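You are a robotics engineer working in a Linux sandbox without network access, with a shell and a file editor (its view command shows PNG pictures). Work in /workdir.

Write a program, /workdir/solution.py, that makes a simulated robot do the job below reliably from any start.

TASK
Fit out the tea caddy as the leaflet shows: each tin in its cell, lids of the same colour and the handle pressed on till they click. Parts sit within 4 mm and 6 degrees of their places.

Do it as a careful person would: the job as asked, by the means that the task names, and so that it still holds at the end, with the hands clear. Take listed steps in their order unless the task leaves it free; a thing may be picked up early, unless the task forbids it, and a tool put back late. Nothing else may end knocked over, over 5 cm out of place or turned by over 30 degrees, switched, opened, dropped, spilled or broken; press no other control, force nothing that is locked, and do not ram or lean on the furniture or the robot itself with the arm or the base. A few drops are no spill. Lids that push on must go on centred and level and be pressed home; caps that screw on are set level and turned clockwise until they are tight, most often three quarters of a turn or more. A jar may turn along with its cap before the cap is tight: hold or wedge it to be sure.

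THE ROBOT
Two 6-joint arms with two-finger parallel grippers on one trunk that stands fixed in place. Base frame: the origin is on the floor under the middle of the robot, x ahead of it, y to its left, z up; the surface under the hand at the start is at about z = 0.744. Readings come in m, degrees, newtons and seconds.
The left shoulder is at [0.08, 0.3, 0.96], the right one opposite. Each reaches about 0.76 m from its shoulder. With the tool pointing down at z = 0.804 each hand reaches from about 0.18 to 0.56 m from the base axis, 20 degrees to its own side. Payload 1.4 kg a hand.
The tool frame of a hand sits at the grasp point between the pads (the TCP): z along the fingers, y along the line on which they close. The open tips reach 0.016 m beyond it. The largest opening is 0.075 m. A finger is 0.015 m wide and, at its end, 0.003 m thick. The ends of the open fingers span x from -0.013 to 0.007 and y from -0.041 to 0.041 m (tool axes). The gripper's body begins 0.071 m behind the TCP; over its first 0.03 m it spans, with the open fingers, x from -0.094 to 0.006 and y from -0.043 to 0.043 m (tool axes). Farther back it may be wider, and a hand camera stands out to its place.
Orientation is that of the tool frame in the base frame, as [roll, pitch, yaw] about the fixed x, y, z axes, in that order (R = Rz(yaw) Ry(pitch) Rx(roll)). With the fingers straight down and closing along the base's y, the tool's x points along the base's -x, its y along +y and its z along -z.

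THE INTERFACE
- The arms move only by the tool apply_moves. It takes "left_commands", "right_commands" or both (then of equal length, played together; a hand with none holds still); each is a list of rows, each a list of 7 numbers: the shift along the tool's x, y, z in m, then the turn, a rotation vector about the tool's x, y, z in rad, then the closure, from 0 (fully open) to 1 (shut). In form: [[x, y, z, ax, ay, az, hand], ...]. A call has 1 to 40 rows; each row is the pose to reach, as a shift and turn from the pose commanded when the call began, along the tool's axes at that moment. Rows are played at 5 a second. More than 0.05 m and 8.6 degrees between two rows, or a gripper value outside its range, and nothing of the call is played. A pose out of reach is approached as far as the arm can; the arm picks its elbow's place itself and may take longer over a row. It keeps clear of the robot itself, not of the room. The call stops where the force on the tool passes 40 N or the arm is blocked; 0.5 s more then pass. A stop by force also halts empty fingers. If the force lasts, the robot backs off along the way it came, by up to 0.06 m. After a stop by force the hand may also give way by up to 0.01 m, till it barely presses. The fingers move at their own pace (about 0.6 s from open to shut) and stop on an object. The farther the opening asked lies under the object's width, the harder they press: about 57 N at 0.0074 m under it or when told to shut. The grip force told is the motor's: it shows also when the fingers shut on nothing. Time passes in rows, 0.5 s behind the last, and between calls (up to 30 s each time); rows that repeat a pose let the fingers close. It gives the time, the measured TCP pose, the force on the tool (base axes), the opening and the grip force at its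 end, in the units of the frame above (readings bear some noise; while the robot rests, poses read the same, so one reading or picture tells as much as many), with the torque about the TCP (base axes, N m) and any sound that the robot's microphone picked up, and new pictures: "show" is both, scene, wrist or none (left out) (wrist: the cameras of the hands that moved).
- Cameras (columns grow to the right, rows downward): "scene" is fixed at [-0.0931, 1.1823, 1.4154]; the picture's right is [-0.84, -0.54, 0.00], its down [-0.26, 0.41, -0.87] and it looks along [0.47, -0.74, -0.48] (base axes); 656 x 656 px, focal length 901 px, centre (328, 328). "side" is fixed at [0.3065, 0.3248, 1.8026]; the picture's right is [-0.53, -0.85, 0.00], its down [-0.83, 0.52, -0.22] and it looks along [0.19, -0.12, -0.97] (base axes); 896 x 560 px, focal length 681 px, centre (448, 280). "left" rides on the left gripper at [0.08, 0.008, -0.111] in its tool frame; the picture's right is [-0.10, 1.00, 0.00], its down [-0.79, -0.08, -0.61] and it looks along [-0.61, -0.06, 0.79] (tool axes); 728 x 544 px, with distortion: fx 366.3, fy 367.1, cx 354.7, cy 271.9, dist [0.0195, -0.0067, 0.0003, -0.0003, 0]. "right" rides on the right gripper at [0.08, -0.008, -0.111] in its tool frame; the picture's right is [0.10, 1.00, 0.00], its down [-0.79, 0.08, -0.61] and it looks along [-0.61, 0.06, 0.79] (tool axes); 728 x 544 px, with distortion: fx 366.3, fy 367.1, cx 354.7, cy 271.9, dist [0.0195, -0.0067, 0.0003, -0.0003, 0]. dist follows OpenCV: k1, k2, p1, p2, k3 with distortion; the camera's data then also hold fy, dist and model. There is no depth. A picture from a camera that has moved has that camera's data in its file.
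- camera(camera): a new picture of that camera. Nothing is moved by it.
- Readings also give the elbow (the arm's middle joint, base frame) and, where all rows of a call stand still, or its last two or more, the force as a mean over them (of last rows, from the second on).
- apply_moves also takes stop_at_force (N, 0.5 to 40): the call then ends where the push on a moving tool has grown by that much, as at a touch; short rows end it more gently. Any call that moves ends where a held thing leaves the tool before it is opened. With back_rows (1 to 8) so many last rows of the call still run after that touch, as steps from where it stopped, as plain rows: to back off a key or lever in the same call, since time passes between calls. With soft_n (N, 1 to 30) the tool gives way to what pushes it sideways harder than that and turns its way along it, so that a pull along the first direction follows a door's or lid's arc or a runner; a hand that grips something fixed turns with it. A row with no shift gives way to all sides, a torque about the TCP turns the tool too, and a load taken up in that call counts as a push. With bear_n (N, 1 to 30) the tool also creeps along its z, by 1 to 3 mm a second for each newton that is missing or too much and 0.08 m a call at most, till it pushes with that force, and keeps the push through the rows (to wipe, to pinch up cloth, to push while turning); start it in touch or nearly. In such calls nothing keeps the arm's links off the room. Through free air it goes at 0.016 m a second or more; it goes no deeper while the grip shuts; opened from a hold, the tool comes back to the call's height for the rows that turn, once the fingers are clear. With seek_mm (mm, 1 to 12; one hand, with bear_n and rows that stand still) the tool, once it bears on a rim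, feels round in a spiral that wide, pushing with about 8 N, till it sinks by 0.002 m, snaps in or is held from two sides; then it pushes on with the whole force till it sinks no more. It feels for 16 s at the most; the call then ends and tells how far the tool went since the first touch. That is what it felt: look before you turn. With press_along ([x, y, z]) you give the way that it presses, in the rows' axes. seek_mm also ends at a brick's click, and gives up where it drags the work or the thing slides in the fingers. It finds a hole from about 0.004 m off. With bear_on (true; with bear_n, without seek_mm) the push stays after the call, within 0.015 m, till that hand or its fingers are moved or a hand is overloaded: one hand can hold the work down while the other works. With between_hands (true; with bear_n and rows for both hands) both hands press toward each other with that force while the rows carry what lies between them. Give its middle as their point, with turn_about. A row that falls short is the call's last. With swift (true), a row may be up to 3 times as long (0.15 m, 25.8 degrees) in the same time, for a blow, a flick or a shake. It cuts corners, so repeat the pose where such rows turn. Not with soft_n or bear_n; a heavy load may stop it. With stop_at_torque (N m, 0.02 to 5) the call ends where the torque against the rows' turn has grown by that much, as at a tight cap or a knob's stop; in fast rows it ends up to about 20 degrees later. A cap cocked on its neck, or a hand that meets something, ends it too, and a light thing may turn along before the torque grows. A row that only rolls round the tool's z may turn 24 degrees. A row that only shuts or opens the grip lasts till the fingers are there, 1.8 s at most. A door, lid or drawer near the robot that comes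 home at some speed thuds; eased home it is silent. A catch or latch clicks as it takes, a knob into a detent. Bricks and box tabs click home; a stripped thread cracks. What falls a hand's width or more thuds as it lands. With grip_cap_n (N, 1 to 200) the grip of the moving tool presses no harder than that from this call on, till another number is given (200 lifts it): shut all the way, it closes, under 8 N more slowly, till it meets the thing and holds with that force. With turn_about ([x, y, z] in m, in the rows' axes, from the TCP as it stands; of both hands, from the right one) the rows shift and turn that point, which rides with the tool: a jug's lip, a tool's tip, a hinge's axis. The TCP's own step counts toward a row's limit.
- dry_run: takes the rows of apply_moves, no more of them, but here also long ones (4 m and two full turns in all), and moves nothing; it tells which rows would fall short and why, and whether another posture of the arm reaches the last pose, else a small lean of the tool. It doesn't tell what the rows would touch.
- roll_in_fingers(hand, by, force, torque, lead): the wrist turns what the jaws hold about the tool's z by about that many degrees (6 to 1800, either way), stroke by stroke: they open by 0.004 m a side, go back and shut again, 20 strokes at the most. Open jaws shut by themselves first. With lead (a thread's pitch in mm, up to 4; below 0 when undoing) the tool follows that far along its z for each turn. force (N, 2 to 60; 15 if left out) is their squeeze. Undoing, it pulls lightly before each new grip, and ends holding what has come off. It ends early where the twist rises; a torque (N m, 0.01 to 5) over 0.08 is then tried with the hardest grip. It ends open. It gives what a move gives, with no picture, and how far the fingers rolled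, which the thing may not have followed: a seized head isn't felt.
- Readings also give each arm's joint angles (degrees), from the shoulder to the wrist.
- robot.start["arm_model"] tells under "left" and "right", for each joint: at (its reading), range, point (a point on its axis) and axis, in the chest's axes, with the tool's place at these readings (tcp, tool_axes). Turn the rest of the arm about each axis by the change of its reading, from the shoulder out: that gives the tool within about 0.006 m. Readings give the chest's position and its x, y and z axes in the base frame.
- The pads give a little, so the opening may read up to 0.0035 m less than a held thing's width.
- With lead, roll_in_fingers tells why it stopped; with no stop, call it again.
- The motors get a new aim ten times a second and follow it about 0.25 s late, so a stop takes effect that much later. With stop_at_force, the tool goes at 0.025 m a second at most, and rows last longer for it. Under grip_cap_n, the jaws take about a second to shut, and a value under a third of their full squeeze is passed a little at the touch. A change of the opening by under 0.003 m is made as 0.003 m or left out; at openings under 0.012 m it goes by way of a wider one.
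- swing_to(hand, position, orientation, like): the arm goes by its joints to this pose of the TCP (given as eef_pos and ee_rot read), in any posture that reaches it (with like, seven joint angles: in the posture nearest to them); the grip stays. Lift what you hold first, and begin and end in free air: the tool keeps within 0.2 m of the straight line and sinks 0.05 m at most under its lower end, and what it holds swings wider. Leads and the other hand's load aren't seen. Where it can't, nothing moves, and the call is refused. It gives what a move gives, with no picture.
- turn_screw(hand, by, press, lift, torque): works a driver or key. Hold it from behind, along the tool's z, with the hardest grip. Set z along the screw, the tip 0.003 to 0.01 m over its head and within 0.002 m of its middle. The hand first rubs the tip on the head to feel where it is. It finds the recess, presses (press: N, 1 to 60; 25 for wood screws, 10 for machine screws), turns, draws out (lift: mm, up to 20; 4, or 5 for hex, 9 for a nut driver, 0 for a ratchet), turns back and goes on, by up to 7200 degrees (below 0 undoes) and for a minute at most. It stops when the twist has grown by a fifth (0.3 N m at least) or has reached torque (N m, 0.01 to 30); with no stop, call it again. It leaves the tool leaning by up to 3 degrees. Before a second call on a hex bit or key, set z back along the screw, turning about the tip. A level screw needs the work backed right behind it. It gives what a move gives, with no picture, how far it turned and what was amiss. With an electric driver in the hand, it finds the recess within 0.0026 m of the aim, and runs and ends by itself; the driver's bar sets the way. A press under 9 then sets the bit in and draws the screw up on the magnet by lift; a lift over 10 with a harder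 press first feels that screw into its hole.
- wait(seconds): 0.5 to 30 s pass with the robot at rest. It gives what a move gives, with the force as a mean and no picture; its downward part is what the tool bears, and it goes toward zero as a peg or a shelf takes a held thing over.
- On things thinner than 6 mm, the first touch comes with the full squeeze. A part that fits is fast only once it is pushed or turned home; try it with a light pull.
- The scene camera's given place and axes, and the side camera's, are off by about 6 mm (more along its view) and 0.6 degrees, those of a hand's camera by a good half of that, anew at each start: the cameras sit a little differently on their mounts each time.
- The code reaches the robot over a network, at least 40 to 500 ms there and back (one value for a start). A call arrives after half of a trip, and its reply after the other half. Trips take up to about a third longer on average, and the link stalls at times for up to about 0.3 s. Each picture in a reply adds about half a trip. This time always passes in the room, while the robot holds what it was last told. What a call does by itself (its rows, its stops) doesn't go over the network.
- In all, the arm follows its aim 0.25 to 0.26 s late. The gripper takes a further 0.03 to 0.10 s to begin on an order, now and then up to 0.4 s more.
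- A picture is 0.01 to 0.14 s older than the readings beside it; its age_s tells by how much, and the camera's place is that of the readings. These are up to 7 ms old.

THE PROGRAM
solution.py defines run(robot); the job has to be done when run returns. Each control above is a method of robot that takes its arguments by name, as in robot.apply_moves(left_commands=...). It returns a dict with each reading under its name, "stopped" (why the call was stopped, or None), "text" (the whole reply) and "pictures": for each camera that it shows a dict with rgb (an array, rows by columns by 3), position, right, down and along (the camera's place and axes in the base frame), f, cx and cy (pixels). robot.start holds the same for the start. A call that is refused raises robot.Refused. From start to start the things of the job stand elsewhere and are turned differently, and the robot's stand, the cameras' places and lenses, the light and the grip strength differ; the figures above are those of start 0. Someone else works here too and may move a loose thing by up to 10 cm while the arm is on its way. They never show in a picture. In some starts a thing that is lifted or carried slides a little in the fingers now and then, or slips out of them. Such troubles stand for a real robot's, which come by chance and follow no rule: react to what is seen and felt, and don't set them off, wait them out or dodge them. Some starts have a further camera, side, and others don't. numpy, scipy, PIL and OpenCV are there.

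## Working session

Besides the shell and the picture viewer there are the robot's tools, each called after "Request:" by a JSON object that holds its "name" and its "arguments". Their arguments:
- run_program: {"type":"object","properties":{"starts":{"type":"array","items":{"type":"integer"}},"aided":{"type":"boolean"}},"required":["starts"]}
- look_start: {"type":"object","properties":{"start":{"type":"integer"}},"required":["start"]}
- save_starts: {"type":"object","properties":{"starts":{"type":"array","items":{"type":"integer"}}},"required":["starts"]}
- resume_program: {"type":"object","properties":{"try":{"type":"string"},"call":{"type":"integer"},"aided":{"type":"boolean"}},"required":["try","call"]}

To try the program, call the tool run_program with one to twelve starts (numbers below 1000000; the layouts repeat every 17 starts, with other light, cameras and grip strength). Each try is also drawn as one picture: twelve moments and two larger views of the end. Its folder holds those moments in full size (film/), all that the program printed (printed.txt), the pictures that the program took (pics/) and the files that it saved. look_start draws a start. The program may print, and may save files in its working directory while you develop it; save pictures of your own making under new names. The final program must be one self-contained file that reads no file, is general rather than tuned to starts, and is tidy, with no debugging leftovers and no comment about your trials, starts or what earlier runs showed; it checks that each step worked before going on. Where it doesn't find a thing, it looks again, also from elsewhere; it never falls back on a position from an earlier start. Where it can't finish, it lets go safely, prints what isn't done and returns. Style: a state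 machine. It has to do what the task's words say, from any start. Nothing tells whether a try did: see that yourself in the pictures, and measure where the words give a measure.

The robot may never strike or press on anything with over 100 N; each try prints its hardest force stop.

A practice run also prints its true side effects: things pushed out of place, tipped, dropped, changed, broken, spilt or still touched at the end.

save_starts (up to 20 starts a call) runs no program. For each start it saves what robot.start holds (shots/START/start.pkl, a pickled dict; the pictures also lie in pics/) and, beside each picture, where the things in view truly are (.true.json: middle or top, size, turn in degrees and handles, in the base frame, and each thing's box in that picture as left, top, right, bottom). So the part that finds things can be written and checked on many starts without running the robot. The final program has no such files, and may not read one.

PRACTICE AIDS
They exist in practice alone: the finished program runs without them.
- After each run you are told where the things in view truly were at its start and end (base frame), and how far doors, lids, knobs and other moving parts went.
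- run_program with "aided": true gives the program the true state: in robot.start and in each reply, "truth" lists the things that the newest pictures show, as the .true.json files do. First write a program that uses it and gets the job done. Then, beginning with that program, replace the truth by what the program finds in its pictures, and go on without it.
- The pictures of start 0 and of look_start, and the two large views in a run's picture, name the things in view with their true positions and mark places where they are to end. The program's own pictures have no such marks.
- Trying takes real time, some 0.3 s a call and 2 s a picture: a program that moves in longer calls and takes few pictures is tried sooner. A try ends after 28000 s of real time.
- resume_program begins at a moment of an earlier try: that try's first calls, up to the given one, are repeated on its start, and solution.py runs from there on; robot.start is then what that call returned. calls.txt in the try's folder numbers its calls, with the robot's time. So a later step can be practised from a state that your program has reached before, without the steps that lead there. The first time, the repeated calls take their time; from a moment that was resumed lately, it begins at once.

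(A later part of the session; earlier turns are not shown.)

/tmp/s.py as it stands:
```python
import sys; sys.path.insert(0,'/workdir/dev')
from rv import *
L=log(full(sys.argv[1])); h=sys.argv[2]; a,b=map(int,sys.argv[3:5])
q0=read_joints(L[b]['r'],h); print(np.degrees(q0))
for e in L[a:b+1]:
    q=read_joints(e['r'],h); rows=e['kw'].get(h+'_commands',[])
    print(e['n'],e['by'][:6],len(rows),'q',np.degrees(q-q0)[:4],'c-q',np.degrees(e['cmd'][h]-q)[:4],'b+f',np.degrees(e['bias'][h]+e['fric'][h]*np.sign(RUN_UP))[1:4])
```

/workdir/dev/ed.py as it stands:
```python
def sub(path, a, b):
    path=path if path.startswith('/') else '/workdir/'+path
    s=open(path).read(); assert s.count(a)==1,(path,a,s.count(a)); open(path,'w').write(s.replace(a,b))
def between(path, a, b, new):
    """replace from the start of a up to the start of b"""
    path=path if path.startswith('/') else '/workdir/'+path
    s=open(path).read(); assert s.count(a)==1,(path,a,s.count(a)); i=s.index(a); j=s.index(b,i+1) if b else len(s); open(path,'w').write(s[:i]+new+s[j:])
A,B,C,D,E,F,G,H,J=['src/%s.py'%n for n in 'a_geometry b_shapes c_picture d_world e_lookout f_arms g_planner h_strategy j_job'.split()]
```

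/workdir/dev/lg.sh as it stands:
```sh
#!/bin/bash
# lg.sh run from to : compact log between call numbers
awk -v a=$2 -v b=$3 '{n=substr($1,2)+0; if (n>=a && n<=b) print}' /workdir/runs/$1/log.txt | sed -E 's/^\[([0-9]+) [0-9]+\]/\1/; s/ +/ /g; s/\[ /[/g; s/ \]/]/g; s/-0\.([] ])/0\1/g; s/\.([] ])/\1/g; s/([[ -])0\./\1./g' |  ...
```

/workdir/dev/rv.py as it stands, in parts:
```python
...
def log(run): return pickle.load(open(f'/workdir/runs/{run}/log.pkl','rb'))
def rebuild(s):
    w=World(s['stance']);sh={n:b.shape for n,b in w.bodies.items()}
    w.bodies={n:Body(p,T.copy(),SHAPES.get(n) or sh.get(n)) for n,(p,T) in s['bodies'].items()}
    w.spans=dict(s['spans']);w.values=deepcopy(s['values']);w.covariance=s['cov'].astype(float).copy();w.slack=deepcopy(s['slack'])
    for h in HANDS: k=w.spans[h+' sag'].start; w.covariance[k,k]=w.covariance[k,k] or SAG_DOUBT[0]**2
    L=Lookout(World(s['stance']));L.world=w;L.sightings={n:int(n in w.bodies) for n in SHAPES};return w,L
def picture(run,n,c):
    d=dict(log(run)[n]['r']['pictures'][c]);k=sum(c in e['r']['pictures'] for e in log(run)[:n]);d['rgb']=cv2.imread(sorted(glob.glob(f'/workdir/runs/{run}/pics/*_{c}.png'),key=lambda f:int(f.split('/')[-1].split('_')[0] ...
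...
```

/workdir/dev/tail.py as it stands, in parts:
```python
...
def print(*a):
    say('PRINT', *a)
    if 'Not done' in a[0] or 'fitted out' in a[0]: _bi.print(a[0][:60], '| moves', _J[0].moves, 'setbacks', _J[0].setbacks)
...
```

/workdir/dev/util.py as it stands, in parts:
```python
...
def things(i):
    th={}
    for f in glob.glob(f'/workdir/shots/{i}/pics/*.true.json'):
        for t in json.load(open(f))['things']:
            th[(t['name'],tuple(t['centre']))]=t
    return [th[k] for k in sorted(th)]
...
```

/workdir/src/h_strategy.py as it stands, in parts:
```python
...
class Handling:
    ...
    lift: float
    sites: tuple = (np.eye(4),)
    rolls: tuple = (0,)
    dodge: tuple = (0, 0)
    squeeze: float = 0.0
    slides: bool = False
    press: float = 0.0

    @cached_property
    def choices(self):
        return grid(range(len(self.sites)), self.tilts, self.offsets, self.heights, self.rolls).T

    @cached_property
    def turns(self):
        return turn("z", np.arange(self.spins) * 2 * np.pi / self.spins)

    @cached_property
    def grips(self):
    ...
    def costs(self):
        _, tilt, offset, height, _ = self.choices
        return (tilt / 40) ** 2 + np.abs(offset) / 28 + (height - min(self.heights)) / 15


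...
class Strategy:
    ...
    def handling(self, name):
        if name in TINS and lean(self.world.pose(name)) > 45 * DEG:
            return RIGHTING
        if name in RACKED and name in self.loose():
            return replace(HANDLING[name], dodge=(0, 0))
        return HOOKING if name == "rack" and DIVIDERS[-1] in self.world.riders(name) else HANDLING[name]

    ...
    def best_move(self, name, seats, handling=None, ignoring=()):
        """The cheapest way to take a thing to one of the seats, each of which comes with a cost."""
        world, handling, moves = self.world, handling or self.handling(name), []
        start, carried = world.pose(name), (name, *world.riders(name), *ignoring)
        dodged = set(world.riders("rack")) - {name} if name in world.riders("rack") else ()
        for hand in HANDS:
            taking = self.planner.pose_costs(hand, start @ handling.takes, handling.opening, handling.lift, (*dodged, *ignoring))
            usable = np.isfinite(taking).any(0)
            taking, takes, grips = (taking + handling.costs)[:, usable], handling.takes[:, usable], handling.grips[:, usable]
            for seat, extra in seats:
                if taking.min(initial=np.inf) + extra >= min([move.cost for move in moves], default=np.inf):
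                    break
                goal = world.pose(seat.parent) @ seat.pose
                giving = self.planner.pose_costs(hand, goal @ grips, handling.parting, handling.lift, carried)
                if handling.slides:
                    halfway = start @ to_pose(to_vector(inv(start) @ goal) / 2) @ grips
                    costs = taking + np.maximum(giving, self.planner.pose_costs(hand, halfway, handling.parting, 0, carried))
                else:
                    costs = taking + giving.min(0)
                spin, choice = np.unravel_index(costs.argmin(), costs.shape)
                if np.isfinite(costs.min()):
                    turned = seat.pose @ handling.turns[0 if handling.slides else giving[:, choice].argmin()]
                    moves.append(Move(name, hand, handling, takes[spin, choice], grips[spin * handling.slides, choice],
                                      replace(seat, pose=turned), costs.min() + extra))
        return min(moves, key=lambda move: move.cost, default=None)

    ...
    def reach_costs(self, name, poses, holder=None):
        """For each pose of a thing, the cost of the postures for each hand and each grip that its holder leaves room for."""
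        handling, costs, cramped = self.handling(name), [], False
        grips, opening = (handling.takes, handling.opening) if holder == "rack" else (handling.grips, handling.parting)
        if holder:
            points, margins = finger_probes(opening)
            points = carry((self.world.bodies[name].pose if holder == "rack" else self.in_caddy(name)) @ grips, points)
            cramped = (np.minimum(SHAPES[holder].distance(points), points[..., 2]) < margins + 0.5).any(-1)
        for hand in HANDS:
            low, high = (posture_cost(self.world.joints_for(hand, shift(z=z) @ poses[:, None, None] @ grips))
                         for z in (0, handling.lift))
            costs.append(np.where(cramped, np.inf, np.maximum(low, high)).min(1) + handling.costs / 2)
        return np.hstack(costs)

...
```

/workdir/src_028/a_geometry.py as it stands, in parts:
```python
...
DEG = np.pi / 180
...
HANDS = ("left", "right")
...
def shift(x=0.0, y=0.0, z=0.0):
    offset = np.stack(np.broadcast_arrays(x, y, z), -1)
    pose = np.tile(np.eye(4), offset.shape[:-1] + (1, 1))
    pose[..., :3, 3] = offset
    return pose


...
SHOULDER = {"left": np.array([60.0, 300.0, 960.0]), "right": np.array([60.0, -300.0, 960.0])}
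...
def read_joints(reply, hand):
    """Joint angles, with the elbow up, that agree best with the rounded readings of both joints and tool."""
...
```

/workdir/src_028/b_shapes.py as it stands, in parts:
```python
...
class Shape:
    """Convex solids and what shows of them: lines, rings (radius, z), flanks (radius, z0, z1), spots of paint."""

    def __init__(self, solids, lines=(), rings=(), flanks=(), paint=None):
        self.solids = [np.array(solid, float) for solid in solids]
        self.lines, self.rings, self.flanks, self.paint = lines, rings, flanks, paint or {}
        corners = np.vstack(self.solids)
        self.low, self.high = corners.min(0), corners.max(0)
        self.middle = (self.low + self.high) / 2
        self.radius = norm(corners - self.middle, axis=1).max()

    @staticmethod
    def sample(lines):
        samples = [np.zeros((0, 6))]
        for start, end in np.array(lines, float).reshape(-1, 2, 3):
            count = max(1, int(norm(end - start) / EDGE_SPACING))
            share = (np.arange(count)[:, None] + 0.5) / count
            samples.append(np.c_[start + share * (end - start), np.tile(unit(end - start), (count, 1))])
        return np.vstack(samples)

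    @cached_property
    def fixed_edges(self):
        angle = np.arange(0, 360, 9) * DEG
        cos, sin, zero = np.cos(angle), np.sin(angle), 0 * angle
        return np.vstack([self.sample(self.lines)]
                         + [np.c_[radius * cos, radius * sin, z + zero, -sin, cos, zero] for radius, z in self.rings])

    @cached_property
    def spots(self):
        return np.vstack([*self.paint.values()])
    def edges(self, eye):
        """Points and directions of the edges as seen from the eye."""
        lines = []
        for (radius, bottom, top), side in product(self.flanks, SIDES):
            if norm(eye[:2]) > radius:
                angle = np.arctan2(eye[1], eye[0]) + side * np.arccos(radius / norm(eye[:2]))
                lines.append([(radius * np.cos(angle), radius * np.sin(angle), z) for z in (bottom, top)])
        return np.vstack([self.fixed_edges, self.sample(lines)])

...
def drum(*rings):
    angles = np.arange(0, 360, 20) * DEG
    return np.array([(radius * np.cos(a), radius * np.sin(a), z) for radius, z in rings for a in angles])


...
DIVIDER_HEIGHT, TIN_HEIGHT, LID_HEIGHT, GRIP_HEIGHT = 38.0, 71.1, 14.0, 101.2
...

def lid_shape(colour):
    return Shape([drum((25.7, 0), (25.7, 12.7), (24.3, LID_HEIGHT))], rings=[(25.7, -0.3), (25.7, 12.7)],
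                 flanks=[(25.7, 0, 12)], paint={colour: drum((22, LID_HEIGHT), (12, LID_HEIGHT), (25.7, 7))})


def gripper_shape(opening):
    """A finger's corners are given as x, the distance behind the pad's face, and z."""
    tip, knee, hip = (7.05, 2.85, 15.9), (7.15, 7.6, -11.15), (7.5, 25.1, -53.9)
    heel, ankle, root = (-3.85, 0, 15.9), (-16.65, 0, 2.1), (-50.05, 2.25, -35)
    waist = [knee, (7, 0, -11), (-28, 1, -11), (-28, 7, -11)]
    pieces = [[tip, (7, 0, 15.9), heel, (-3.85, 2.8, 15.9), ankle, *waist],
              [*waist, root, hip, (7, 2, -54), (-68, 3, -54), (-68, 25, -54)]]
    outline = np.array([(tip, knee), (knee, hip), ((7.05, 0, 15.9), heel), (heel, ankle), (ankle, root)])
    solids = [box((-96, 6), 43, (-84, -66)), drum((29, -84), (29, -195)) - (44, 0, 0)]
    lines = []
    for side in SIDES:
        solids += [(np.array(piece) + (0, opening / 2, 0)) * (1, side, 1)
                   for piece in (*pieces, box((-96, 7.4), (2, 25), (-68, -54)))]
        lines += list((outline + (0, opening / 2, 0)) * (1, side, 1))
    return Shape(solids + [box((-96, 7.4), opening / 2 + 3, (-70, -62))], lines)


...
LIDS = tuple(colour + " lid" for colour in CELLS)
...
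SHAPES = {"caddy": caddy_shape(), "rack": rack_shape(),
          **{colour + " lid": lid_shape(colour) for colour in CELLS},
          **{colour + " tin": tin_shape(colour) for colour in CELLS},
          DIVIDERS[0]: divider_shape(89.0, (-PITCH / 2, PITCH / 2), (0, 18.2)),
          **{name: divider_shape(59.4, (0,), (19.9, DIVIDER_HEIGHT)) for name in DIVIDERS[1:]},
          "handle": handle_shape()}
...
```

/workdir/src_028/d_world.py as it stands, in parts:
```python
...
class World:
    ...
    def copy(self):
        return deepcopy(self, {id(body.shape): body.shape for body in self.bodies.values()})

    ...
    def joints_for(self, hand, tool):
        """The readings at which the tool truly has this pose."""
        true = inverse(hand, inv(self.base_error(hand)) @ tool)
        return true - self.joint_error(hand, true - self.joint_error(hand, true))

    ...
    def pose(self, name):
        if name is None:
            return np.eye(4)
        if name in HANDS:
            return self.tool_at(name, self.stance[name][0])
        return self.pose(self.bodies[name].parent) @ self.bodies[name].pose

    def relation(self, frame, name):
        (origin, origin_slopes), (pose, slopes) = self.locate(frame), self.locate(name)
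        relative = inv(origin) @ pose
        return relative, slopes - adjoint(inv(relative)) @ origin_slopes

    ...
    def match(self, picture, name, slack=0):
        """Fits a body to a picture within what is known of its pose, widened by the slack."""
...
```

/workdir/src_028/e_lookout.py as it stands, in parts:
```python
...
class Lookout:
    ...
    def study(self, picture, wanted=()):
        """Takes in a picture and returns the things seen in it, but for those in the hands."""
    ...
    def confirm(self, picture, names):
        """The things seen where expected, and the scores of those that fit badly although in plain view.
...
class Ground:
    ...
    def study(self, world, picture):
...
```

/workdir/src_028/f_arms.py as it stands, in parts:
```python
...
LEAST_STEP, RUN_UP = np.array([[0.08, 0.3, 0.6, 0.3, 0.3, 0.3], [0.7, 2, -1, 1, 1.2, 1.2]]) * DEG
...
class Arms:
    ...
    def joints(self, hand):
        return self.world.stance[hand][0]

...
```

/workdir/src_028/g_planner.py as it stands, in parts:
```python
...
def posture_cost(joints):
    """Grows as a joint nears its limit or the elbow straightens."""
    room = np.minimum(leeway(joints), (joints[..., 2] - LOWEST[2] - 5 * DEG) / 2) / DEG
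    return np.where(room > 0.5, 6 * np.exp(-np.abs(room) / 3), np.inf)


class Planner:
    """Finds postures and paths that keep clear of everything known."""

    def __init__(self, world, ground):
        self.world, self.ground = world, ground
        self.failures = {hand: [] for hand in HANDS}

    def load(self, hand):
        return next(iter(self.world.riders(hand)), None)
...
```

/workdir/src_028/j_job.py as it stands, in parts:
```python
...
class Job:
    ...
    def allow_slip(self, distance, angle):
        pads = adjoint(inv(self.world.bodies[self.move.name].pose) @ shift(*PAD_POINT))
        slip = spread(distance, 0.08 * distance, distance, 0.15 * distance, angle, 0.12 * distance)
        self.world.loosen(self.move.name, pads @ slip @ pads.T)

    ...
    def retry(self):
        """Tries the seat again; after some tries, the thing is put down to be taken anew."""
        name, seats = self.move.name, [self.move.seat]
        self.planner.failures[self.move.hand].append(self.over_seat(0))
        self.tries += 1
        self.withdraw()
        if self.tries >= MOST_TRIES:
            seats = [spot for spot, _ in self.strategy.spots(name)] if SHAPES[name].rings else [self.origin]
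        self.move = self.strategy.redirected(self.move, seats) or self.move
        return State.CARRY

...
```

```bash
cd /workdir; export OMP_NUM_THREADS=1; cat > dev/lidfit.py <<'E'
import sys,os; sys.path.insert(0,'/workdir/dev')
from rv import *
import re
cases=[]
for d in sorted(glob.glob('/workdir/runs/02[58]_*')):
    run=os.path.basename(d);cur=None
    for l in open(d+'/log.txt'):
        m=re.match(r'\[(\d+) \d+\] (.*)',l)
        if not m: continue
        n,t=int(m[1]),m[2]
        if t.startswith('== MOVE'): cur=re.match(r'== MOVE (\w+) lid (\w+) -> \w+ tin.*tilt (\d+)',t)
        if cur and t.startswith('ENTER'):
            if int(cur[3])>12 or len(cases)%3==0 or n%4==0: cases.append((run,n,cur[1],cur[2],int(cur[3])))
            cur=None
def mk(c,rings,fl=1): return Shape([drum((25.7, 0), (25.7, 12.7), (24.3, LID_HEIGHT))], rings=rings,flanks=[(25.7, 0, 12)]*fl, paint=SHAPES[c+' lid'].paint)
V={'now':([(25.7,-.3),(25.7,12.7)],1),'three':([(25.7,-.3),(25.7,12.7),(24.4,14)],1),'mid':([(25.7,-.3),(25.2,13.5)],1),'top':([(25.7,-.3),(24.8,14)],1),'top3':([(25.7,-.3),(24.8,14)],3),'three3':([(25.7,-.3),(25.7,12.7),(24.4,14)],3)}
def one(c):
    run,n,col,hand,tilt=c;e=log(run)[n];tr={x['name']:x for x in e['r'].get('truth') or []};a,b=tr.get(col+' tin lid'),tr.get(col+' tea tin')
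    if not(a and b and 'world' in e): return None
    p=picture(run,n,hand);w0,L=rebuild(e['world']);L.study(p);out=[]
    def err(w): T=w.pose(col+' lid');return T[:3,:3].T@((T@[0,0,7,1]-w.pose(col+' tin')@[0,0,35.5,1])[:3]-(np.array(a['centre'])-b['centre'])*1e3)
    eye=w0.relation(col+' lid',p.camera)[0][:3,3];out.append([*err(w0),0])
    for k,v in V.items():
        L.world=w=w0.copy();w.bodies[col+' lid'].shape=mk(col,*v);s=w.match(p,col+' lid').score;L.confirm(p,[col+' lid']);out.append([*err(w),s])
    return np.arctan2(eye[2]-14,norm(eye[:2]))/DEG,np.array(out)
if __name__=='__main__':
    from multiprocessing import Pool
    with Pool(2) as P: R=[r for r in P.map(one,cases,8) if r]
    el=np.array([r[0] for r in R]);E=np.array([r[1] for r in R])
    for lo,hi in((-9,8),(8,20),(20,35),(35,90)):
        s=(el>=lo)&(el<hi);print('elev',lo,hi,s.sum())
        for k,n in enumerate(['prior',*V]): print('  %-7s'%n,'mean',E[s,k].mean(0),'sd',E[s,k,:3].std(0),'max',np.abs(E[s,k,:3]).max(0))
E
time python dev/lidfit.py
```

```text
elev -9 8 5
  prior   mean [-0.9  -0.26 -0.88  0.  ] sd [2.23 0.17 0.82] max [5.26 0.45 2.14]
  now     mean [-3.   -0.28  1.44  0.65] sd [5.71 0.2  1.87] max [10.77  0.58  3.95]
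  three   mean [ 1.77 -0.23 -0.34  0.82] sd [0.24 0.16 0.32] max [2.1 0.4 0.8]
  mid     mean [-1.41 -0.28  0.46  0.73] sd [0.69 0.2  0.45] max [2.67 0.53 1.19]
  top     mean [ 1.5  -0.24 -0.29  0.9 ] sd [0.23 0.15 0.32] max [1.82 0.39 0.77]
  top3    mean [ 1.44 -0.24 -0.28  0.89] sd [0.24 0.15 0.33] max [1.83 0.37 0.76]
  three3  mean [ 1.65 -0.22 -0.32  0.81] sd [0.28 0.17 0.32] max [2.18 0.39 0.77]
elev 8 20 2
  prior   mean [ 1.14 -0.03  0.68  0.  ] sd [0.3  0.35 0.37] max [1.44 0.37 1.05]
  now     mean [ 0.84 -0.02  0.69  0.56] sd [0.46 0.26 0.15] max [1.29 0.28 0.84]
  three   mean [1.51 0.01 0.37 0.75] sd [0.48 0.27 0.09] max [2.   0.27 0.46]
  mid     mean [ 0.03 -0.05  1.06  0.65] sd [0.32 0.31 0.18] max [0.35 0.36 1.24]
  top     mean [ 1.17 -0.    0.45  0.82] sd [0.53 0.25 0.07] max [1.7  0.25 0.53]
  top3    mean [ 1.11 -0.    0.47  0.8 ] sd [0.51 0.23 0.08] max [1.62 0.23 0.54]
  three3  mean [ 1.18 -0.01  0.46  0.75] sd [0.56 0.23 0.06] max [1.73 0.23 0.52]
elev 20 35 19
  prior   mean [ 0.63  0.11 -0.32  0.  ] sd [0.63 0.5  0.81] max [1.36 1.83 1.7 ]
  now     mean [ 0.9   0.14 -0.39  0.79] sd [0.58 0.52 0.43] max [2.51 1.85 1.21]
  three   mean [ 1.1   0.14 -0.7   0.76] sd [0.59 0.52 0.45] max [2.81 1.85 1.54]
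  mid     mean [ 0.94  0.14 -0.91  0.64] sd [0.73 0.52 0.72] max [2.57 1.84 2.45]
  top     mean [ 0.88  0.13 -0.6   0.77] sd [0.62 0.52 0.4 ] max [2.68 1.84 1.42]
  top3    mean [ 0.78  0.13 -0.54  0.79] sd [0.62 0.52 0.39] max [2.62 1.85 1.29]
  three3  mean [ 0.98  0.14 -0.63  0.77] sd [0.63 0.52 0.43] max [2.86 1.84 1.42]
elev 35 90 44
  prior   mean [ 0.68  0.01 -0.87  0.  ] sd [0.69 0.4  0.61] max [3.43 0.97 2.34]
  now     mean [ 0.63 -0.01 -1.09  0.82] sd [0.48 0.4  0.58] max [1.47 1.07 2.76]
  three   mean [ 0.65 -0.02 -1.02  0.76] sd [0.46 0.4  0.46] max [1.44 1.06 2.33]
  mid     mean [ 0.38 -0.01 -1.28  0.68] sd [0.62 0.4  1.02] max [1.44 1.02 2.97]
  top     mean [ 0.39 -0.   -0.8   0.72] sd [0.64 0.41 0.8 ] max [1.47 1.05 2.94]
  top3    mean [ 0.46 -0.02 -0.79  0.73] sd [0.52 0.4  0.68] max [1.46 1.06 2.98]
  three3  mean [ 0.61 -0.02 -0.99  0.77] sd [0.44 0.4  0.46] max [1.41 1.07 2.22]
real	0m30.248s
user	0m53.378s
sys	0m2.461s
```

```bash
cd /workdir; export OMP_NUM_THREADS=1; sed -i "s/^V=.*/V={'a':([(25.7,-.3),(25.7,12.7),(24.4,13.8)],2),'b':([(25.7,-.1),(25.7,12.7),(24.4,13.9)],2),'c':([(25.5,0),(25.6,12.7),(24.4,14)],2),'d':([(25.7,0),(25.7,12.9),(24.7,14)],2),'e':([(25.7,0),(25.7,12.9),(24.7,14)],1)}/" dev/lidfit.py; python dev/lidfit.py | grep -v prior
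```

```text
elev -9 8 5
  a       mean [ 0.9  -0.28 -0.06  0.76] sd [0.26 0.13 0.33] max [1.16 0.42 0.56]
  b       mean [ 0.54 -0.3  -0.14  0.8 ] sd [0.34 0.13 0.34] max [0.9  0.44 0.66]
  c       mean [ 0.16 -0.28 -0.21  0.84] sd [0.36 0.14 0.34] max [0.53 0.44 0.73]
  d       mean [ 0.39 -0.28 -0.22  0.74] sd [0.36 0.13 0.34] max [0.85 0.44 0.76]
  e       mean [ 0.22 -0.28 -0.2   0.74] sd [0.33 0.14 0.34] max [0.59 0.45 0.72]
elev 8 20 2
  a       mean [ 0.73 -0.02  0.72  0.71] sd [0.48 0.24 0.08] max [1.21 0.26 0.81]
  b       mean [ 0.53 -0.01  0.65  0.73] sd [0.48 0.25 0.08] max [1.01 0.26 0.74]
  c       mean [ 0.01 -0.02  0.65  0.73] sd [0.38 0.27 0.1 ] max [0.39 0.29 0.75]
  d       mean [ 0.35 -0.02  0.58  0.66] sd [0.37 0.26 0.11] max [0.72 0.28 0.69]
  e       mean [ 0.27 -0.01  0.6   0.67] sd [0.51 0.28 0.07] max [0.78 0.29 0.67]
elev 20 35 19
  a       mean [ 0.86  0.13 -0.46  0.74] sd [0.6  0.51 0.48] max [2.29 1.84 1.31]
  b       mean [ 0.73  0.13 -0.51  0.75] sd [0.57 0.5  0.42] max [2.16 1.8  1.32]
  c       mean [ 0.22  0.12 -0.36  0.73] sd [0.5  0.5  0.41] max [1.4  1.82 1.06]
  d       mean [ 0.86  0.14 -0.79  0.67] sd [0.57 0.52 0.44] max [1.95 1.83 1.61]
  e       mean [ 0.94  0.14 -0.84  0.67] sd [0.53 0.51 0.46] max [1.9  1.84 1.75]
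elev 35 90 44
  a       mean [ 0.61 -0.02 -0.92  0.74] sd [0.44 0.4  0.46] max [1.42 1.07 2.05]
  b       mean [ 0.53 -0.02 -0.89  0.75] sd [0.43 0.4  0.46] max [1.39 1.05 2.19]
  c       mean [ 0.12  0.01 -0.47  0.73] sd [0.41 0.4  0.47] max [1.13 1.   2.07]
  d       mean [ 0.57 -0.02 -1.21  0.69] sd [0.51 0.4  0.51] max [1.39 1.06 2.73]
  e       mean [ 0.57 -0.02 -1.21  0.68] sd [0.56 0.4  0.55] max [1.42 1.06 2.82]
```

```bash
cd /workdir/dev; export OMP_NUM_THREADS=1; python - <<'E'
from ed import *
sub(B,'''    """Convex solids and what shows of them: lines, rings (radius, z), flanks (radius, z0, z1), spots of paint."""

    def __init__(self, solids, lines=(), rings=(), flanks=(), paint=None):
        self.solids = [np.array(solid, float) for solid in solids]
        self.lines, self.rings, self.flanks, self.paint = lines, rings, flanks, paint or {}
''','''    """Convex solids and what shows of them: lines, rings (radius, z), flanks (radius, z0, z1), spots of paint.

    A brow is a ring that shows only from the side.
    """

    def __init__(self, solids, lines=(), rings=(), brows=(), flanks=(), paint=None):
        self.solids = [np.array(solid, float) for solid in solids]
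        self.lines, self.rings, self.brows, self.flanks, self.paint = lines, rings, brows, flanks, paint or {}
''')
between(B,'''    @cached_property
    def fixed_edges''','''    @cached_property
    def spots''','''    @staticmethod
    def sample_ring(radius, z):
        angle = np.arange(0, 360, 9) * DEG
        cos, sin, zero = np.cos(angle), np.sin(angle), 0 * angle
        return np.c_[radius * cos, radius * sin, z + zero, -sin, cos, zero]

    @cached_property
    def fixed_edges(self):
        return np.vstack([self.sample(self.lines), *(self.sample_ring(*ring) for ring in self.rings)])

''')
sub(B,'''        return np.vstack([self.fixed_edges, self.sample(lines)])''','''        brows = [self.sample_ring(radius, z) for radius, z in self.brows if eye[2] - z < 0.4 * norm(eye[:2])]
        return np.vstack([self.fixed_edges, *brows, self.sample(lines)])''')
between(B,"def lid_shape(","def gripper_shape",'''def lid_shape(colour):
    return Shape([drum((25.7, 0), (25.7, 12.7), (24.3, LID_HEIGHT))], rings=[(25.5, 0), (25.6, 12.7)],
                 brows=[(24.4, LID_HEIGHT)], flanks=[(25.7, 0, 11), (25.7, 0, 12)],
                 paint={colour: drum((22, LID_HEIGHT), (12, LID_HEIGHT), (25.7, 7))})


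''')
E
cd ..; sed -i "s/^def mk(.*/def mk(c,rings,fl=1): return Shape(SHAPES[c+' lid'].solids,rings=rings,brows=SHAPES[c+' lid'].brows,flanks=SHAPES[c+' lid'].flanks,paint=SHAPES[c+' lid'].paint)/; s/^V=.*/V={'c':([(25.5,0),(25.6,12.7)],2),'f':([(25.6,-.1),(25.6,12.7)],2)}/" dev/lidfit.py; python dev/lidfit.py | grep -v prior
cat > /tmp/ls.py <<'E'
import sys,os; sys.path.insert(0,'/workdir/dev')
from rv import *
def one(run):
    out=[]
    for e in [e for e in log(run) if 'world' in e][2::9]:
        for cam in e['r']['pictures']:
            w,L=rebuild(e['world'])
            if cam not in w.bodies and cam+' camera' not in w.bodies: continue
            p=picture(run,e['n'],cam);L.study(p)
            for n in LIDS:
                if n in w.bodies and w.bodies[n].parent not in HANDS:
                    m=w.match(p,n)
                    if m.share>.6:
                        s=SHAPES[n];w.bodies[n].shape=Shape(s.solids,rings=[(25.7,-.3),(25.7,12.7)],flanks=[(25.7,0,12)],paint=s.paint);out.append((norm(m.pose[:3,3]),w.match(p,n).score,m.score));w.bodies[n].shape=s
    return out
from multiprocessing import Pool
with Pool(2) as P: R=np.array(sum(P.map(one,[os.path.basename(d) for d in glob.glob('/workdir/runs/028_*')]),[]))
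for lo,hi in((0,200),(200,400),(400,3000)):
    s=(R[:,0]>lo)&(R[:,0]<hi);print(lo,s.sum(),np.percentile(R[s,1],[2,10,50]),np.percentile(R[s,2],[2,10,50]))
E
python /tmp/ls.py
```

```text
elev -9 8 5
  c       mean [ 0.13 -0.27 -0.23  0.83] sd [0.34 0.15 0.29] max [0.55 0.44 0.7 ]
  f       mean [ 0.74 -0.25 -0.28  0.83] sd [0.23 0.16 0.29] max [0.99 0.42 0.73]
elev 8 20 2
  c       mean [ 0.01 -0.05  0.62  0.74] sd [0.37 0.31 0.1 ] max [0.38 0.36 0.72]
  f       mean [ 0.62 -0.06  0.51  0.75] sd [0.44 0.28 0.09] max [1.06 0.34 0.6 ]
elev 20 35 19
  c       mean [ 0.02  0.12 -0.07  0.8 ] sd [0.53 0.48 0.4 ] max [1.47 1.75 0.72]
  f       mean [ 0.41  0.12 -0.21  0.8 ] sd [0.58 0.49 0.4 ] max [2.07 1.76 0.92]
elev 35 90 44
  c       mean [ 0.08  0.01 -0.54  0.82] sd [0.44 0.41 0.58] max [1.11 0.99 2.34]
  f       mean [ 0.32  0.   -0.73  0.82] sd [0.46 0.4  0.59] max [1.24 1.02 2.38]
0 87 [0.13 0.53 0.75] [0.16 0.59 0.74]
200 231 [0.21 0.6  0.82] [0.2  0.59 0.79]
400 251 [0.29 0.52 0.79] [0.31 0.59 0.78]
```

```bash
cd /workdir/dev; export OMP_NUM_THREADS=1; python - <<'E'
from ed import *
sub(J,'''        self.tries += 1
''','''        self.tries += 1
        self.allow_slip(4, 3)
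''')
E
cd ..; dev/lg.sh 028_start42 8 163 130 | grep  "MOVE\|dip\|LOWER\|push\|look" | cut -c1-100 | grep -A1 "dip\|MOVE\|push" | grep -v "^--" | head -40;  dev/lg.sh 028_start16 8 165 130 | grep -A1 "dip\|MOVE" | grep -v "^--"| cut -c1-100; dev/lg.sh 028_start42 20 60 110
```

```text
8 == MOVE long divider right -> caddy cost 3.9 tilt 21 from [546 -235] to [495 38]
12 look r ca ra loD 9 
38 dip [-.8 1.2 37.6 -.8 .8 36.6] lean [.3 .1]
39 look lr ca loD 8 [-.5 1.1 38.7 -.5 .6 37.8] lean [.3 .2]
57 dip [-.5 .2 36.6 -.5 -.2 35.1] lean [.5 .4]
58 look lr ca loD 8 [-.8 .2 37.6 -.8 -.2 36.1] lean [.5 .3]
80 dip [-1.3 1.4 38.9 -1.3 1.4 37.9] lean [.3 -.1]
81 look lr ca loD 8 [-1.5 1.6 38.6 -1.5 1.6 37.9] lean [.2 -.1]
103 dip [-.3 .3 37.4 -.3 -.1 36.8] lean [.2 .1]
104 look lr ca loD 8 [1.1 -.9 41.7 1.1 -1.6 42.1] lean [-.1 .5]
141 dip [1.6 0 36.3 1.6 0 36.6] lean [-.1 .2]
142 look lr ca loD 8 [1.3 -.1 36.9 1.3 0 37.2] lean [-.1 .1]
143 push [0 0 -3] felt [-9.2, -7.4, .2] [-2.3 2.6 24.5 -2.4 2.6 21.9] lean [.8 -.6]
144 look lr ca loD 8 [-.6 .1 24.3 -.6 -.1 22.2] lean [.7 -.6]
153 push [0 0 -2] felt [-7.8, -4.7, 3.6] [-.4 .1 4.9 -.4 .1 4.3] lean [.2 .1]
154 look lr ca loD 8 [-.4 .1 5.2 -.4 .2 5.2] lean [0 .2]
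155 push [0 0 -5] felt [-4.6, -2.4, 6.0] [-.7 .3 3.8 -.7 .4 3.5] lean [.1 .1]
156 look lr ca loD 8 [-.3 0 5.3 -.3 .1 5] lean [.1 .1]
157 push [0 0 -9.5] felt [5.3, 3.4, 10.9] [-.7 -1.7 -1.3 -.7 -1.3 -3.2] lean [.6 .1]
158 look lr ca loD 8 [-.1 .1 .2 -.1 .4 .5] lean [-.1 .1]
159 push [0 0 -4] felt [2.7, 1.9, 8.0] [.4 -.5 -.6 .4 -.1 -.2] lean [-.1 .1]
160 push [0 0 0] felt [-15.7, -9.5, -.9] [-.1 -.2 1.3 -.1 .2 1.4] lean [0 .1]
163 look rl ca loD 9 [-.3 .3 -.2 -.3 .1 -.2] lean [0 .1]
163 == MOVE first short divider right -> caddy cost 2.3 tilt 30 from [504 -231] to [497 67]
8 == MOVE long divider right -> caddy cost 5.7 tilt 35 from [509 -234] to [530 8]
8 REACH
44 dip [2.2 -2.5 36.2 2.2 -2.6 37.6] lean [-.5 .5]
45 look lr ca loD 10 [4.7 -6 42.4 4.7 -7.2 45.5] lean [-1 1.5]
78 dip [6.6 -5.7 34.5 6.6 -4.2 36.1] lean [-.5 0]
79 look lr ca loD 10 [7.9 -9.6 35.2 7.7 -8.7 44] lean [-2.8 .7]
112 dip [6.3 -1.1 32 6.2 .2 37.3] lean [-1.7 -.2]
113 look lr ca loD 10 [6.2 -7.8 35.7 6.1 -6.8 42.9] lean [-2.3 .5]
149 dip [-1.3 1.8 29.5 -1.3 1.5 28.5] lean [.3 -.9]
150 look lr ca loD 10 [-.4 0 30 -.4 -.2 28.6] lean [.5 -1]
165 == MOVE first short divider right -> caddy cost 2.1 tilt 20 from [470 -226] to [522 -19]
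165 REACH
22 look lr ca loD 8 [3.2 -.7 62.5 3.2 -.5 61.8] lean [.2 1.2]
22 ENTER
23 settle 1 3 [-1.2 -1.7 -1.4 .5 0 -.1]
32 settle 9 .30 [-4.4 -.9 -8.9 0 .5 .2]
33 look lr ca loD 9 [2.8 -2.2 46 2.8 -3.1 48] lean [-.6 1]
36 settle 3 .30 [-1.3 -.3 -3.6 .1 .2 .1]
37 look lr ca loD 8 [1.3 -.8 42.8 1.3 -1.2 43.5] lean [-.2 .7]
37 settle 0 .30 [-1.7 -.4 -5.2 .2 .3 .1]
38 dip [-.8 1.2 37.6 -.8 .8 36.6] lean [.3 .1]
39 look lr ca loD 8 [-.5 1.1 38.7 -.5 .6 37.8] lean [.3 .2]
40 go [.2 0 4 0 0 0] [-.5 1.2 39.3 -.5 .7 38.4] lean [.3 .2]
42 settle 2 .30 [-.8 -.1 -3.2 .2 .2 .2]
43 look lr ca loD 8 [.2 -.7 41.6 .2 -1.2 41.7] lean [0 .7]
48 settle 5 .30 [-1.6 -.4 -5.2 .2 .3 .1]
49 look lr ca loD 8 [1.8 -2 45.1 1.8 -2.3 45.9] lean [-.3 1]
53 settle 4 .30 [-2.3 -.2 -6.4 .3 .5 .1]
54 look lr ca loD 8 [1.6 -1.8 44.7 1.6 -2.1 45.8] lean [-.4 1.1]
55 settle 1 .30 [-1.9 .1 -6.1 .3 .4 .1]
56 look lr ca loD 8 [1.2 -1.5 44.5 1.2 -1.8 45] lean [-.2 1]
57 dip [-.5 .2 36.6 -.5 -.2 35.1] lean [.5 .4]
58 look lr ca loD 8 [-.8 .2 37.6 -.8 -.2 36.1] lean [.5 .3]
59 go [-1.3 -.2 -2.1 0 .1 0] [.2 -.6 45.9 .2 -1 44.9] lean [.3 .5]
```

```bash
cd /workdir; export OMP_NUM_THREADS=1; dev/lg.sh 028_start16 14 80 110; python - <<'E'
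import sys; sys.path.insert(0,'/workdir/dev')
from rv import *
np.set_printoptions(precision=1)
L=log('028_start16');h='right'
for e in L[44:66]:
    j=read_joints(e['r'],h);print(e['n'],e['by'][:6],j/DEG,'cmd-j',(e['cmd'][h]-j)/DEG,'b+f',((e['bias'][h]+np.sign(RUN_UP)*e['fric'][h])/DEG)[:4], round(e['r']['time_s']-L[e['n']-1]['r']['time_s'],1),len(e['kw'][h+'_commands']))
E
```

```text
14 go [1.9 -.7 3.4 .1 -.2 0] 
16 settle 2 1.50 [.5 -.7 .6 .1 0 0]
17 fingers .00 4.50 51.10
17 LIFT
18 go [1.7 -.4 4.5 0 -.2 0] 
18 CARRY
21 look lr ca loD 10 [-3.6 4.5 45.4 -3.6 3.4 43.9] lean [.5 -.7]
21 ENTER
22 settle 1 3 [.1 1.1 .7 0 0 .4]
31 settle 9 .30 [.5 .6 -4.5 .1 .1 0]
32 look lr ca loD 10 [-1.4 -.4 44 -1.4 -.8 42] lean [.6 .5]
35 settle 3 .30 [-2 .1 -5.4 0 .3 .1]
36 look lr ca loD 10 [1.1 -1.5 42.8 1.1 -1.8 43.3] lean [-.2 .7]
39 settle 3 .30 [-1.3 0 -4.3 .1 .2 .1]
40 look lr ca loD 10 [2.5 -1.4 33.7 2.4 -1.6 40.9] lean [-2.3 1.4]
42 settle 2 .30 [-2.1 -.2 -5.8 -.1 .3 0]
43 look lr ca loD 10 [1.8 -1.7 43.4 1.8 -1.8 45.2] lean [-.6 .8]
44 dip [2.2 -2.5 36.2 2.2 -2.6 37.6] lean [-.5 .5]
45 look lr ca loD 10 [4.7 -6 42.4 4.7 -7.2 45.5] lean [-1 1.5]
46 go [-.1 0 -.8 0 -.1 0] [5 -6.5 43.8 5 -7.8 46.7] lean [-.9 1.4]
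54 settle 8 .30 [-1.9 -.2 -4.6 0 .3 -.1]
55 look lr ca loD 10 [4 -9 58.5 4 -9 61.7] lean [-1 2.5]
63 settle 8 .30 [-1.2 -.3 -3.7 .2 .3 -.1]
64 look lr ca loD 10 [-.3 -1.2 40.3 -.3 -1.6 40.3] lean [0 .4]
66 settle 2 .30 [-.8 -.2 -3.6 .1 .1 0]
67 look lr ca loD 10 [-.8 1 38.2 -.8 .3 36.7] lean [.5 0]
76 settle 9 .30 [-3.2 -.4 -4.2 0 .4 .1]
77 look lr ca loD 10 [4.6 -7.4 47.5 4.6 -6.6 48.1] lean [-.2 1]
78 dip [6.6 -5.7 34.5 6.6 -4.2 36.1] lean [-.5 0]
79 look lr ca loD 10 [7.9 -9.6 35.2 7.7 -8.7 44] lean [-2.8 .7]
80 go [3.3 -.2 3.2 0 -.4 0] [5.8 -5.5 39.6 5.6 -4.8 47.3] lean [-2.5 0]
44 dip [ 30.1  71.  -61.9  63.2 -27.2 -53.8] cmd-j [-0.   1.8  0.7  0.2  0.  -0. ] b+f [-0.  -0.1 -0.7  0.3] 3.1 8
45 look [ 30.1  71.3 -64.   64.  -27.2 -53.8] cmd-j [ 0.  -0.5  1.7 -0.6 -0.1  0. ] b+f [-0.  -0.1 -0.7  0.3] 0.9 1
46 go [ 30.1  73.7 -70.1  67.9 -27.2 -53.8] cmd-j [-0.  -0.1  2.1 -0.9 -0.  -0. ] b+f [-0.  -0.1 -0.7  0.3] 2.4 5
47 settle [ 30.1  72.9 -67.8  67.9 -27.1 -54.4] cmd-j [ 0.3  1.1 -0.6  0.8  0.8  0.8] b+f [-0.1 -0.6 -0.3 -0. ] 3.1 12
48 settle [ 30.   73.3 -69.7  68.9 -27.2 -54.4] cmd-j [ 0.1  0.3  1.5 -0.4 -0.   0. ] b+f [-0.1 -0.8 -0.  -0.3] 2.8 11
49 settle [ 30.   71.3 -65.4  66.6 -27.2 -54.5] cmd-j [ 0.   2.1 -2.6  1.6 -0.1  0.1] b+f [-0.1 -0.6 -0.2 -0.1] 2.9 11
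50 settle [ 30.   73.2 -69.1  68.4 -27.2 -54.4] cmd-j [-0.1  0.4  1.  -0.  -0.  -0.1] b+f [-0.1 -0.8 -0.  -0.3] 3.1 12
51 settle [ 30.   72.6 -67.5  68.1 -27.2 -54.5] cmd-j [-0.   0.9 -0.5  0.2 -0.1  0.1] b+f [-0.1 -0.9  0.1 -0.4] 2.8 10
52 settle [ 30.   72.  -66.8  67.3 -27.2 -54.5] cmd-j [-0.1  1.4 -1.   0.8 -0.1 -0. ] b+f [-0.1 -0.8  0.1 -0.4] 2.9 11
53 settle [ 29.9  70.2 -63.5  66.  -27.2 -54.5] cmd-j [-0.   3.2 -4.3  2.2 -0.   0. ] b+f [-0.1 -0.6 -0.1 -0.2] 2.9 11
54 settle [ 29.9  71.9 -66.   67.  -27.2 -54.5] cmd-j [-0.   1.7 -1.9  1.3 -0.1  0. ] b+f [-0.1 -0.5 -0.2 -0. ] 2.3 8
55 look [ 29.9  72.7 -70.4  68.4 -27.2 -54.5] cmd-j [-0.  -1.2  4.3 -1.5 -0.1 -0. ] b+f [-0.1 -0.5 -0.2 -0. ] 0.9 1
56 settle [ 30.1  72.1 -64.9  66.5 -27.2 -54.4] cmd-j [ 0.4  2.  -3.   1.3 -0.  -0. ] b+f [ 0.  -0.1 -0.7  0.3] 3.8 12
57 settle [ 30.1  74.3 -69.6  68.7 -27.2 -54.5] cmd-j [ 0.5  0.1  1.5 -0.6 -0.   0.1] b+f [ 0.  -0.3 -0.4  0. ] 3.5 14
58 settle [ 30.2  74.3 -70.1  69.4 -27.2 -54.4] cmd-j [ 0.4 -0.3  0.3 -0.6 -0.1 -0.1] b+f [ 0.  -0.3 -0.4  0. ] 2.1 7
59 settle [ 30.2  73.2 -67.9  67.7 -27.2 -54.4] cmd-j [ 0.   1.  -0.2  0.3 -0.1  0. ] b+f [ 0.  -0.5 -0.2 -0.2] 2.9 11
60 settle [ 30.2  71.6 -64.7  66.5 -27.1 -54.5] cmd-j [ 0.   2.4 -3.1  1.3 -0.1  0.1] b+f [ 0.  -0.3 -0.4 -0. ] 2.9 11
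61 settle [ 30.2  72.6 -66.4  66.6 -27.1 -54.5] cmd-j [ 0.   1.5 -1.5  1.3 -0.1  0. ] b+f [ 0.  -0.3 -0.4  0.1] 3.3 13
62 settle [ 30.2  72.8 -67.4  67.7 -27.2 -54.5] cmd-j [ 0.   1.4 -0.5  0.4 -0.   0. ] b+f [ 0.  -0.4 -0.2 -0.1] 2.9 11
63 settle [ 30.2  72.3 -65.7  66.6 -27.1 -54.5] cmd-j [ 0.   1.8 -2.1  1.3 -0.1  0. ] b+f [ 0.  -0.3 -0.4  0.1] 2.9 11
64 look [ 30.2  72.3 -65.5  66.7 -27.1 -54.5] cmd-j [ 0.  -0.3 -0.4 -0.1 -0.1  0. ] b+f [ 0.  -0.3 -0.4  0.1] 0.9 1
65 settle [ 30.4  72.  -65.7  66.7 -27.1 -54.5] cmd-j [ 0.4  2.  -1.8  1.3 -0.1  0. ] b+f [ 0.  -0.1 -0.7  0.3] 3.8 12
```

```bash
cd /workdir; export OMP_NUM_THREADS=1; cat > dev/elb.py <<'E'
import sys,os; sys.path.insert(0,'/workdir/dev')
from rv import *
import re
R={}
for d in sorted(sum([glob.glob('/workdir/runs/%03d_*'%int(a)) for a in sys.argv[1:]],[])):
    run=os.path.basename(d);cur=None;L=log(run)
    for l in open(d+'/log.txt'):
        m=re.match(r'\[(\d+) \d+\] (.*)',l)
        if not m: continue
        n,t=int(m[1]),m[2]
        if t.startswith('== MOVE'): cur=re.match(r'== MOVE (.*) (\w+) -> (caddy|\w+ tin)',t);a=None
        if cur and t.startswith('ENTER') and not a: a=n
        if cur and t.startswith('LOWER'):
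            R.setdefault(cur[1].split()[-1],[]).append((read_joints(L[n]['r'],cur[2])[2]/DEG,n-a));cur=None
for k,v in R.items():
    v=np.array(v);print(k)
    for lo,hi in((-90,-55),(-55,-45),(-45,-35),(-35,-20),(-20,0),(0,90)):
        s=v[(v[:,0]>=lo)&(v[:,0]<hi),1].astype(int);print('  ',lo,len(s),np.sort(s) if len(s)<14 else np.percentile(s,[10,50,90,100]))
E
python dev/elb.py 25 28; grep -n "^LOWEST\|^HIGHEST" src/a_geometry.py
```

```text
divider
   -90 0 []
   -55 4 [ 29  29  31 122]
   -45 25 [ 13.4  24.   46.6 129. ]
   -35 8 [ 7  7 11 16 18 19 22 30]
   -20 12 [ 6  7 10 10 12 12 12 13 15 16 17 18]
   0 17 [ 8.2 13.  18.  20. ]
tin
   -90 1 [115]
   -55 2 [4 7]
   -45 24 [ 5.   8.  13.1 15. ]
   -35 29 [ 5.  7. 10. 12.]
   -20 29 [5. 6. 8. 9.]
   0 46 [ 5.   6.   8.5 11. ]
lid
   -90 0 []
   -55 7 [ 9  9  9 10 11 13 22]
   -45 42 [ 6.   8.  16.9 19. ]
   -35 33 [ 6.2  8.  15.2 82. ]
   -20 29 [  5.    7.   13.6 136. ]
   0 16 [ 5.5  7.5 13.  19. ]
handle
   -90 0 []
   -55 1 [24]
   -45 5 [ 6 15 17 18 20]
   -35 5 [13 16 20 45 53]
   -20 6 [15 16 17 18 21 66]
   0 3 [11 17 38]
106:LOWEST = np.array([-120, -80, -72, -85, -85, -114]) * DEG
107:HIGHEST = np.array([120, 112, 80, 85, 85, 114]) * DEG
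```

```bash
cd /workdir/dev; export OMP_NUM_THREADS=1; python - <<'E'
from ed import *
sub(G,'''class Planner:''','''def unsteadiness(joints, play):
    """A cost for fitting a part with so much play while the elbow is stretched."""
    return 0.6 / play * (np.maximum(-joints[..., 2] / DEG - 30, 0) / 11) ** 2


class Planner:''')
sub(H,'''                if handling.slides:
                    halfway''','''                if seat.depth:
                    giving += unsteadiness(world.joints_for(hand, goal @ grips), seat.play)
                if handling.slides:
                    halfway''')
sub(H,'''            low, high = (posture_cost(self.world.joints_for(hand, shift(z=z) @ poses[:, None, None] @ grips))
                         for z in (0, handling.lift))
            costs.append(np.where(cramped, np.inf, np.maximum(low, high)).min(1) + handling.costs / 2)
''','''            low, high = (self.world.joints_for(hand, shift(z=z) @ poses[:, None, None] @ grips) for z in (0, handling.lift))
            cost = np.where(cramped, np.inf, np.maximum(posture_cost(low), posture_cost(high)))
            if holder == "caddy":
                cost += unsteadiness(low, self.seats[name].play)
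            costs.append(cost.min(1) + handling.costs / 2)
''')
E
cd ..; time python dev/plan.py 12 16 42 27 33 0 1 15 69 29 46 63 80 3 4 8 9 2>&1 | tail -30
```

```text
12 44s [bL r1 d134] [oL r1 d58] [rack r25 d130] lD:l50(6)............... [rack r25 d130]
16 21s [pL l1 d126] [caddy r20 d122]................
42 11s ................
27 14s [caddy l20 d28]................
33 8s lD:r40(6)........... yL:r44(8)...
0 29s [bL r1 d164] [gL r1 d80] [rack r30 d130]................ [rack r35 d130]
1 21s [caddy l0 d28]... gT:l68(6)............
15 16s .............. [handle l45 d391]..
69 15s ................
29 19s [caddy l0 d63]................
46 45s [bL r1 d134] [oL r1 d58] [rack r25 d130] lD:l50(6)............... [rack r25 d130]
63 21s [caddy l0 d63]................
80 44s [bL r1 d134] [oL r1 d58] [rack r25 d120] lD:l50(6)............... [rack r25 d120]
3 24s [pL l1 d76] [caddy l30 d190] [rack r15 d30]................
4 47s [oL r1 d310] [yL r1 d152] [rack r35 d220]................ [rack r35 d220]
8 22s [caddy l20 d45] [rack r15 d60]................ [rack r10 d60]
9 31s [gL r1 d150] [caddy l10 d72] [rack r15 d80]................ [rack r15 d80]
real	3m47.290s
user	6m45.960s
sys	0m20.381s
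```

```bash
cd /workdir; export OMP_NUM_THREADS=1; sed -n 88,160p src/a_geometry.py; python - <<'E'
import sys; sys.path.insert(0,'/workdir/dev')
from lib import *
for i in range(97):
    try: th=util.things(i)
    except Exception: continue
    o=[]
    for t in th:
        if 'tin' in t['name']:
            c=np.array(t['centre'][:2])*1e3;d=min(norm(c-SHOULDER[h][:2]) for h in HANDS)
            if d>735 or c[0]<215: o.append('%s %s d%.0f'%(t['name'][:1]+t['name'][-3],c.round().astype(int),d))
    if o: print(i,'L%d'%(i%17),'; '.join(o))
E
```

```text
def alike(first, second, millimetres, degrees):
    change = first - second
    return (norm(change[..., :3, 3], axis=-1) < millimetres) & (norm(change[..., :3, :3], axis=-2).max(-1) < degrees * DEG)


def grid(*axes):
    return np.stack(np.meshgrid(*axes, indexing="ij"), -1).reshape(-1, len(axes)).astype(float)


# ---------------------------------------------------------------- the arms' kinematics

SHOULDER = {"left": np.array([60.0, 300.0, 960.0]), "right": np.array([60.0, -300.0, 960.0])}
UPPER_ARM, FOREARM, FOREARM_BEND = 264.0, np.hypot(245, 60), np.arctan2(245, 60)
JOINTS = (((0, 0, 0), "z", 1), ((20, 0, 0), "y", 1), ((0, 0, UPPER_ARM), "y", 1),
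          ((245, 0, 60), "y", 1), ((74, 0, 0), "z", -1), ((0, 0, 0), "x", 1))
FLANGE = shift(166.3, 0, -44) @ turn("y", 90 * DEG)
LOWEST = np.array([-120, -80, -72, -85, -85, -114]) * DEG
HIGHEST = np.array([120, 112, 80, 85, 85, 114]) * DEG
SWING, LIFT, PLANE, ALL = np.array([[1, 0, 0, 0, 0, 0], [0, 1, 0, 0, 0, 0], [0, 1, 1, 1, 0, 0], [1, 1, 1, 1, 1, 1]], bool)


def links(hand, joints):
    """The poses of the six joints and of the tool."""
    pose, poses = shift(*SHOULDER[hand]), []
    for k, (offset, axis, sign) in enumerate(JOINTS):
        pose = pose @ shift(*offset) @ turn(axis, sign * joints[..., k])
        poses.append(pose)
    return poses + [pose @ FLANGE]


def forward(hand, joints):
    return links(hand, joints)[-1]


def jacobian(hand, joints):
    """The tool's motion, in its own axes, for each joint's turn."""
    *poses, tool = links(hand, joints)
    return np.array([sign * adjoint(inv(tool) @ pose)[:, 3 + "xyz".index(axis)]
                     for pose, (_, axis, sign) in zip(poses, JOINTS)]).T


def torques(hand, joints, point, force):
    """What the joints have to give for a force at a point of the tool."""
    *poses, tool = links(hand, joints)
    place = carry(tool, [point])[..., 0, :]
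    return np.stack([sign * (np.cross(place - pose[..., :3, 3], force) * pose[..., :3, "xyz".index(axis)]).sum(-1)
                     for pose, (_, axis, sign) in zip(poses, JOINTS)], -1)


def bend(out, up):
    """Shoulder and elbow angles that put the wrist so far out and up from the shoulder, or as far as it gets."""
    cosine = (out ** 2 + up ** 2 - UPPER_ARM ** 2 - FOREARM ** 2) / (2 * UPPER_ARM * FOREARM)
    elbow = np.arccos(np.clip(cosine, -1, np.cos(LOWEST[2] + FOREARM_BEND)))
    inner = np.arctan2(FOREARM * np.sin(elbow), UPPER_ARM + FOREARM * np.cos(elbow))
    return np.arctan2(out, up) - inner, elbow - FOREARM_BEND


def inverse(hand, tool):
    wrist = shift(*-SHOULDER[hand]) @ tool @ inv(FLANGE)
    swing = np.arctan2(wrist[..., 1, 3], wrist[..., 0, 3])
    wrist = turn("z", -swing) @ wrist
    yaw = -np.arcsin(np.clip(wrist[..., 1, 0], -1, 1))
    pitch = np.arctan2(-wrist[..., 2, 0], wrist[..., 0, 0])
    rest = turn("z", yaw) @ turn("y", -pitch) @ wrist
    roll = np.arctan2(rest[..., 2, 1], rest[..., 1, 1])
    shoulder, elbow = bend(wrist[..., 0, 3] - 20 - 74 * np.cos(pitch), wrist[..., 2, 3] + 74 * np.sin(pitch))
    return np.stack([swing, shoulder, elbow, pitch - shoulder - elbow, yaw, roll], -1)


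def leeway(joints):
    """How far the joints are from their nearest limit."""
1 L1 gt [687 693] d740
5 L5 rt [770  48] d753
10 L10 bl [ 793 -158] d747
11 L11 bl [ 158 -219] d127; ot [800 -98] d767; pl [208 -85] d261
15 L15 rl [207 497] d246
18 L1 bl [ 205 -286] d146; gt [895  63] d868
30 L13 ol [ 798 -206] d744
32 L15 rl [207 497] d246
35 L1 gt [1024  155] d975; ot [899 264] d840; yt [809 157] d763
39 L5 rt [770  48] d753
44 L10 bl [ 793 -158] d747
45 L11 bl [ 158 -219] d127; ot [800 -98] d767; pl [208 -85] d261
47 L13 ol [ 798 -206] d744
49 L15 gt [818 -41] d801
52 L1 gt [976   4] d963; ot [851 113] d813; yt [761   6] d760
56 L5 rt [770  48] d753
61 L10 bl [ 793 -158] d747
62 L11 bl [ 158 -219] d127; ot [800 -98] d767; pl [208 -85] d261
64 L13 ol [ 798 -206] d744
66 L15 rl [207 497] d246
73 L5 rt [770  48] d753
78 L10 bl [ 793 -158] d747
83 L15 rl [207 497] d246
86 L1 gt [976   4] d963; ot [851 113] d813; yt [761   6] d760
90 L5 rt [770  48] d753
95 L10 bl [ 793 -158] d747
```

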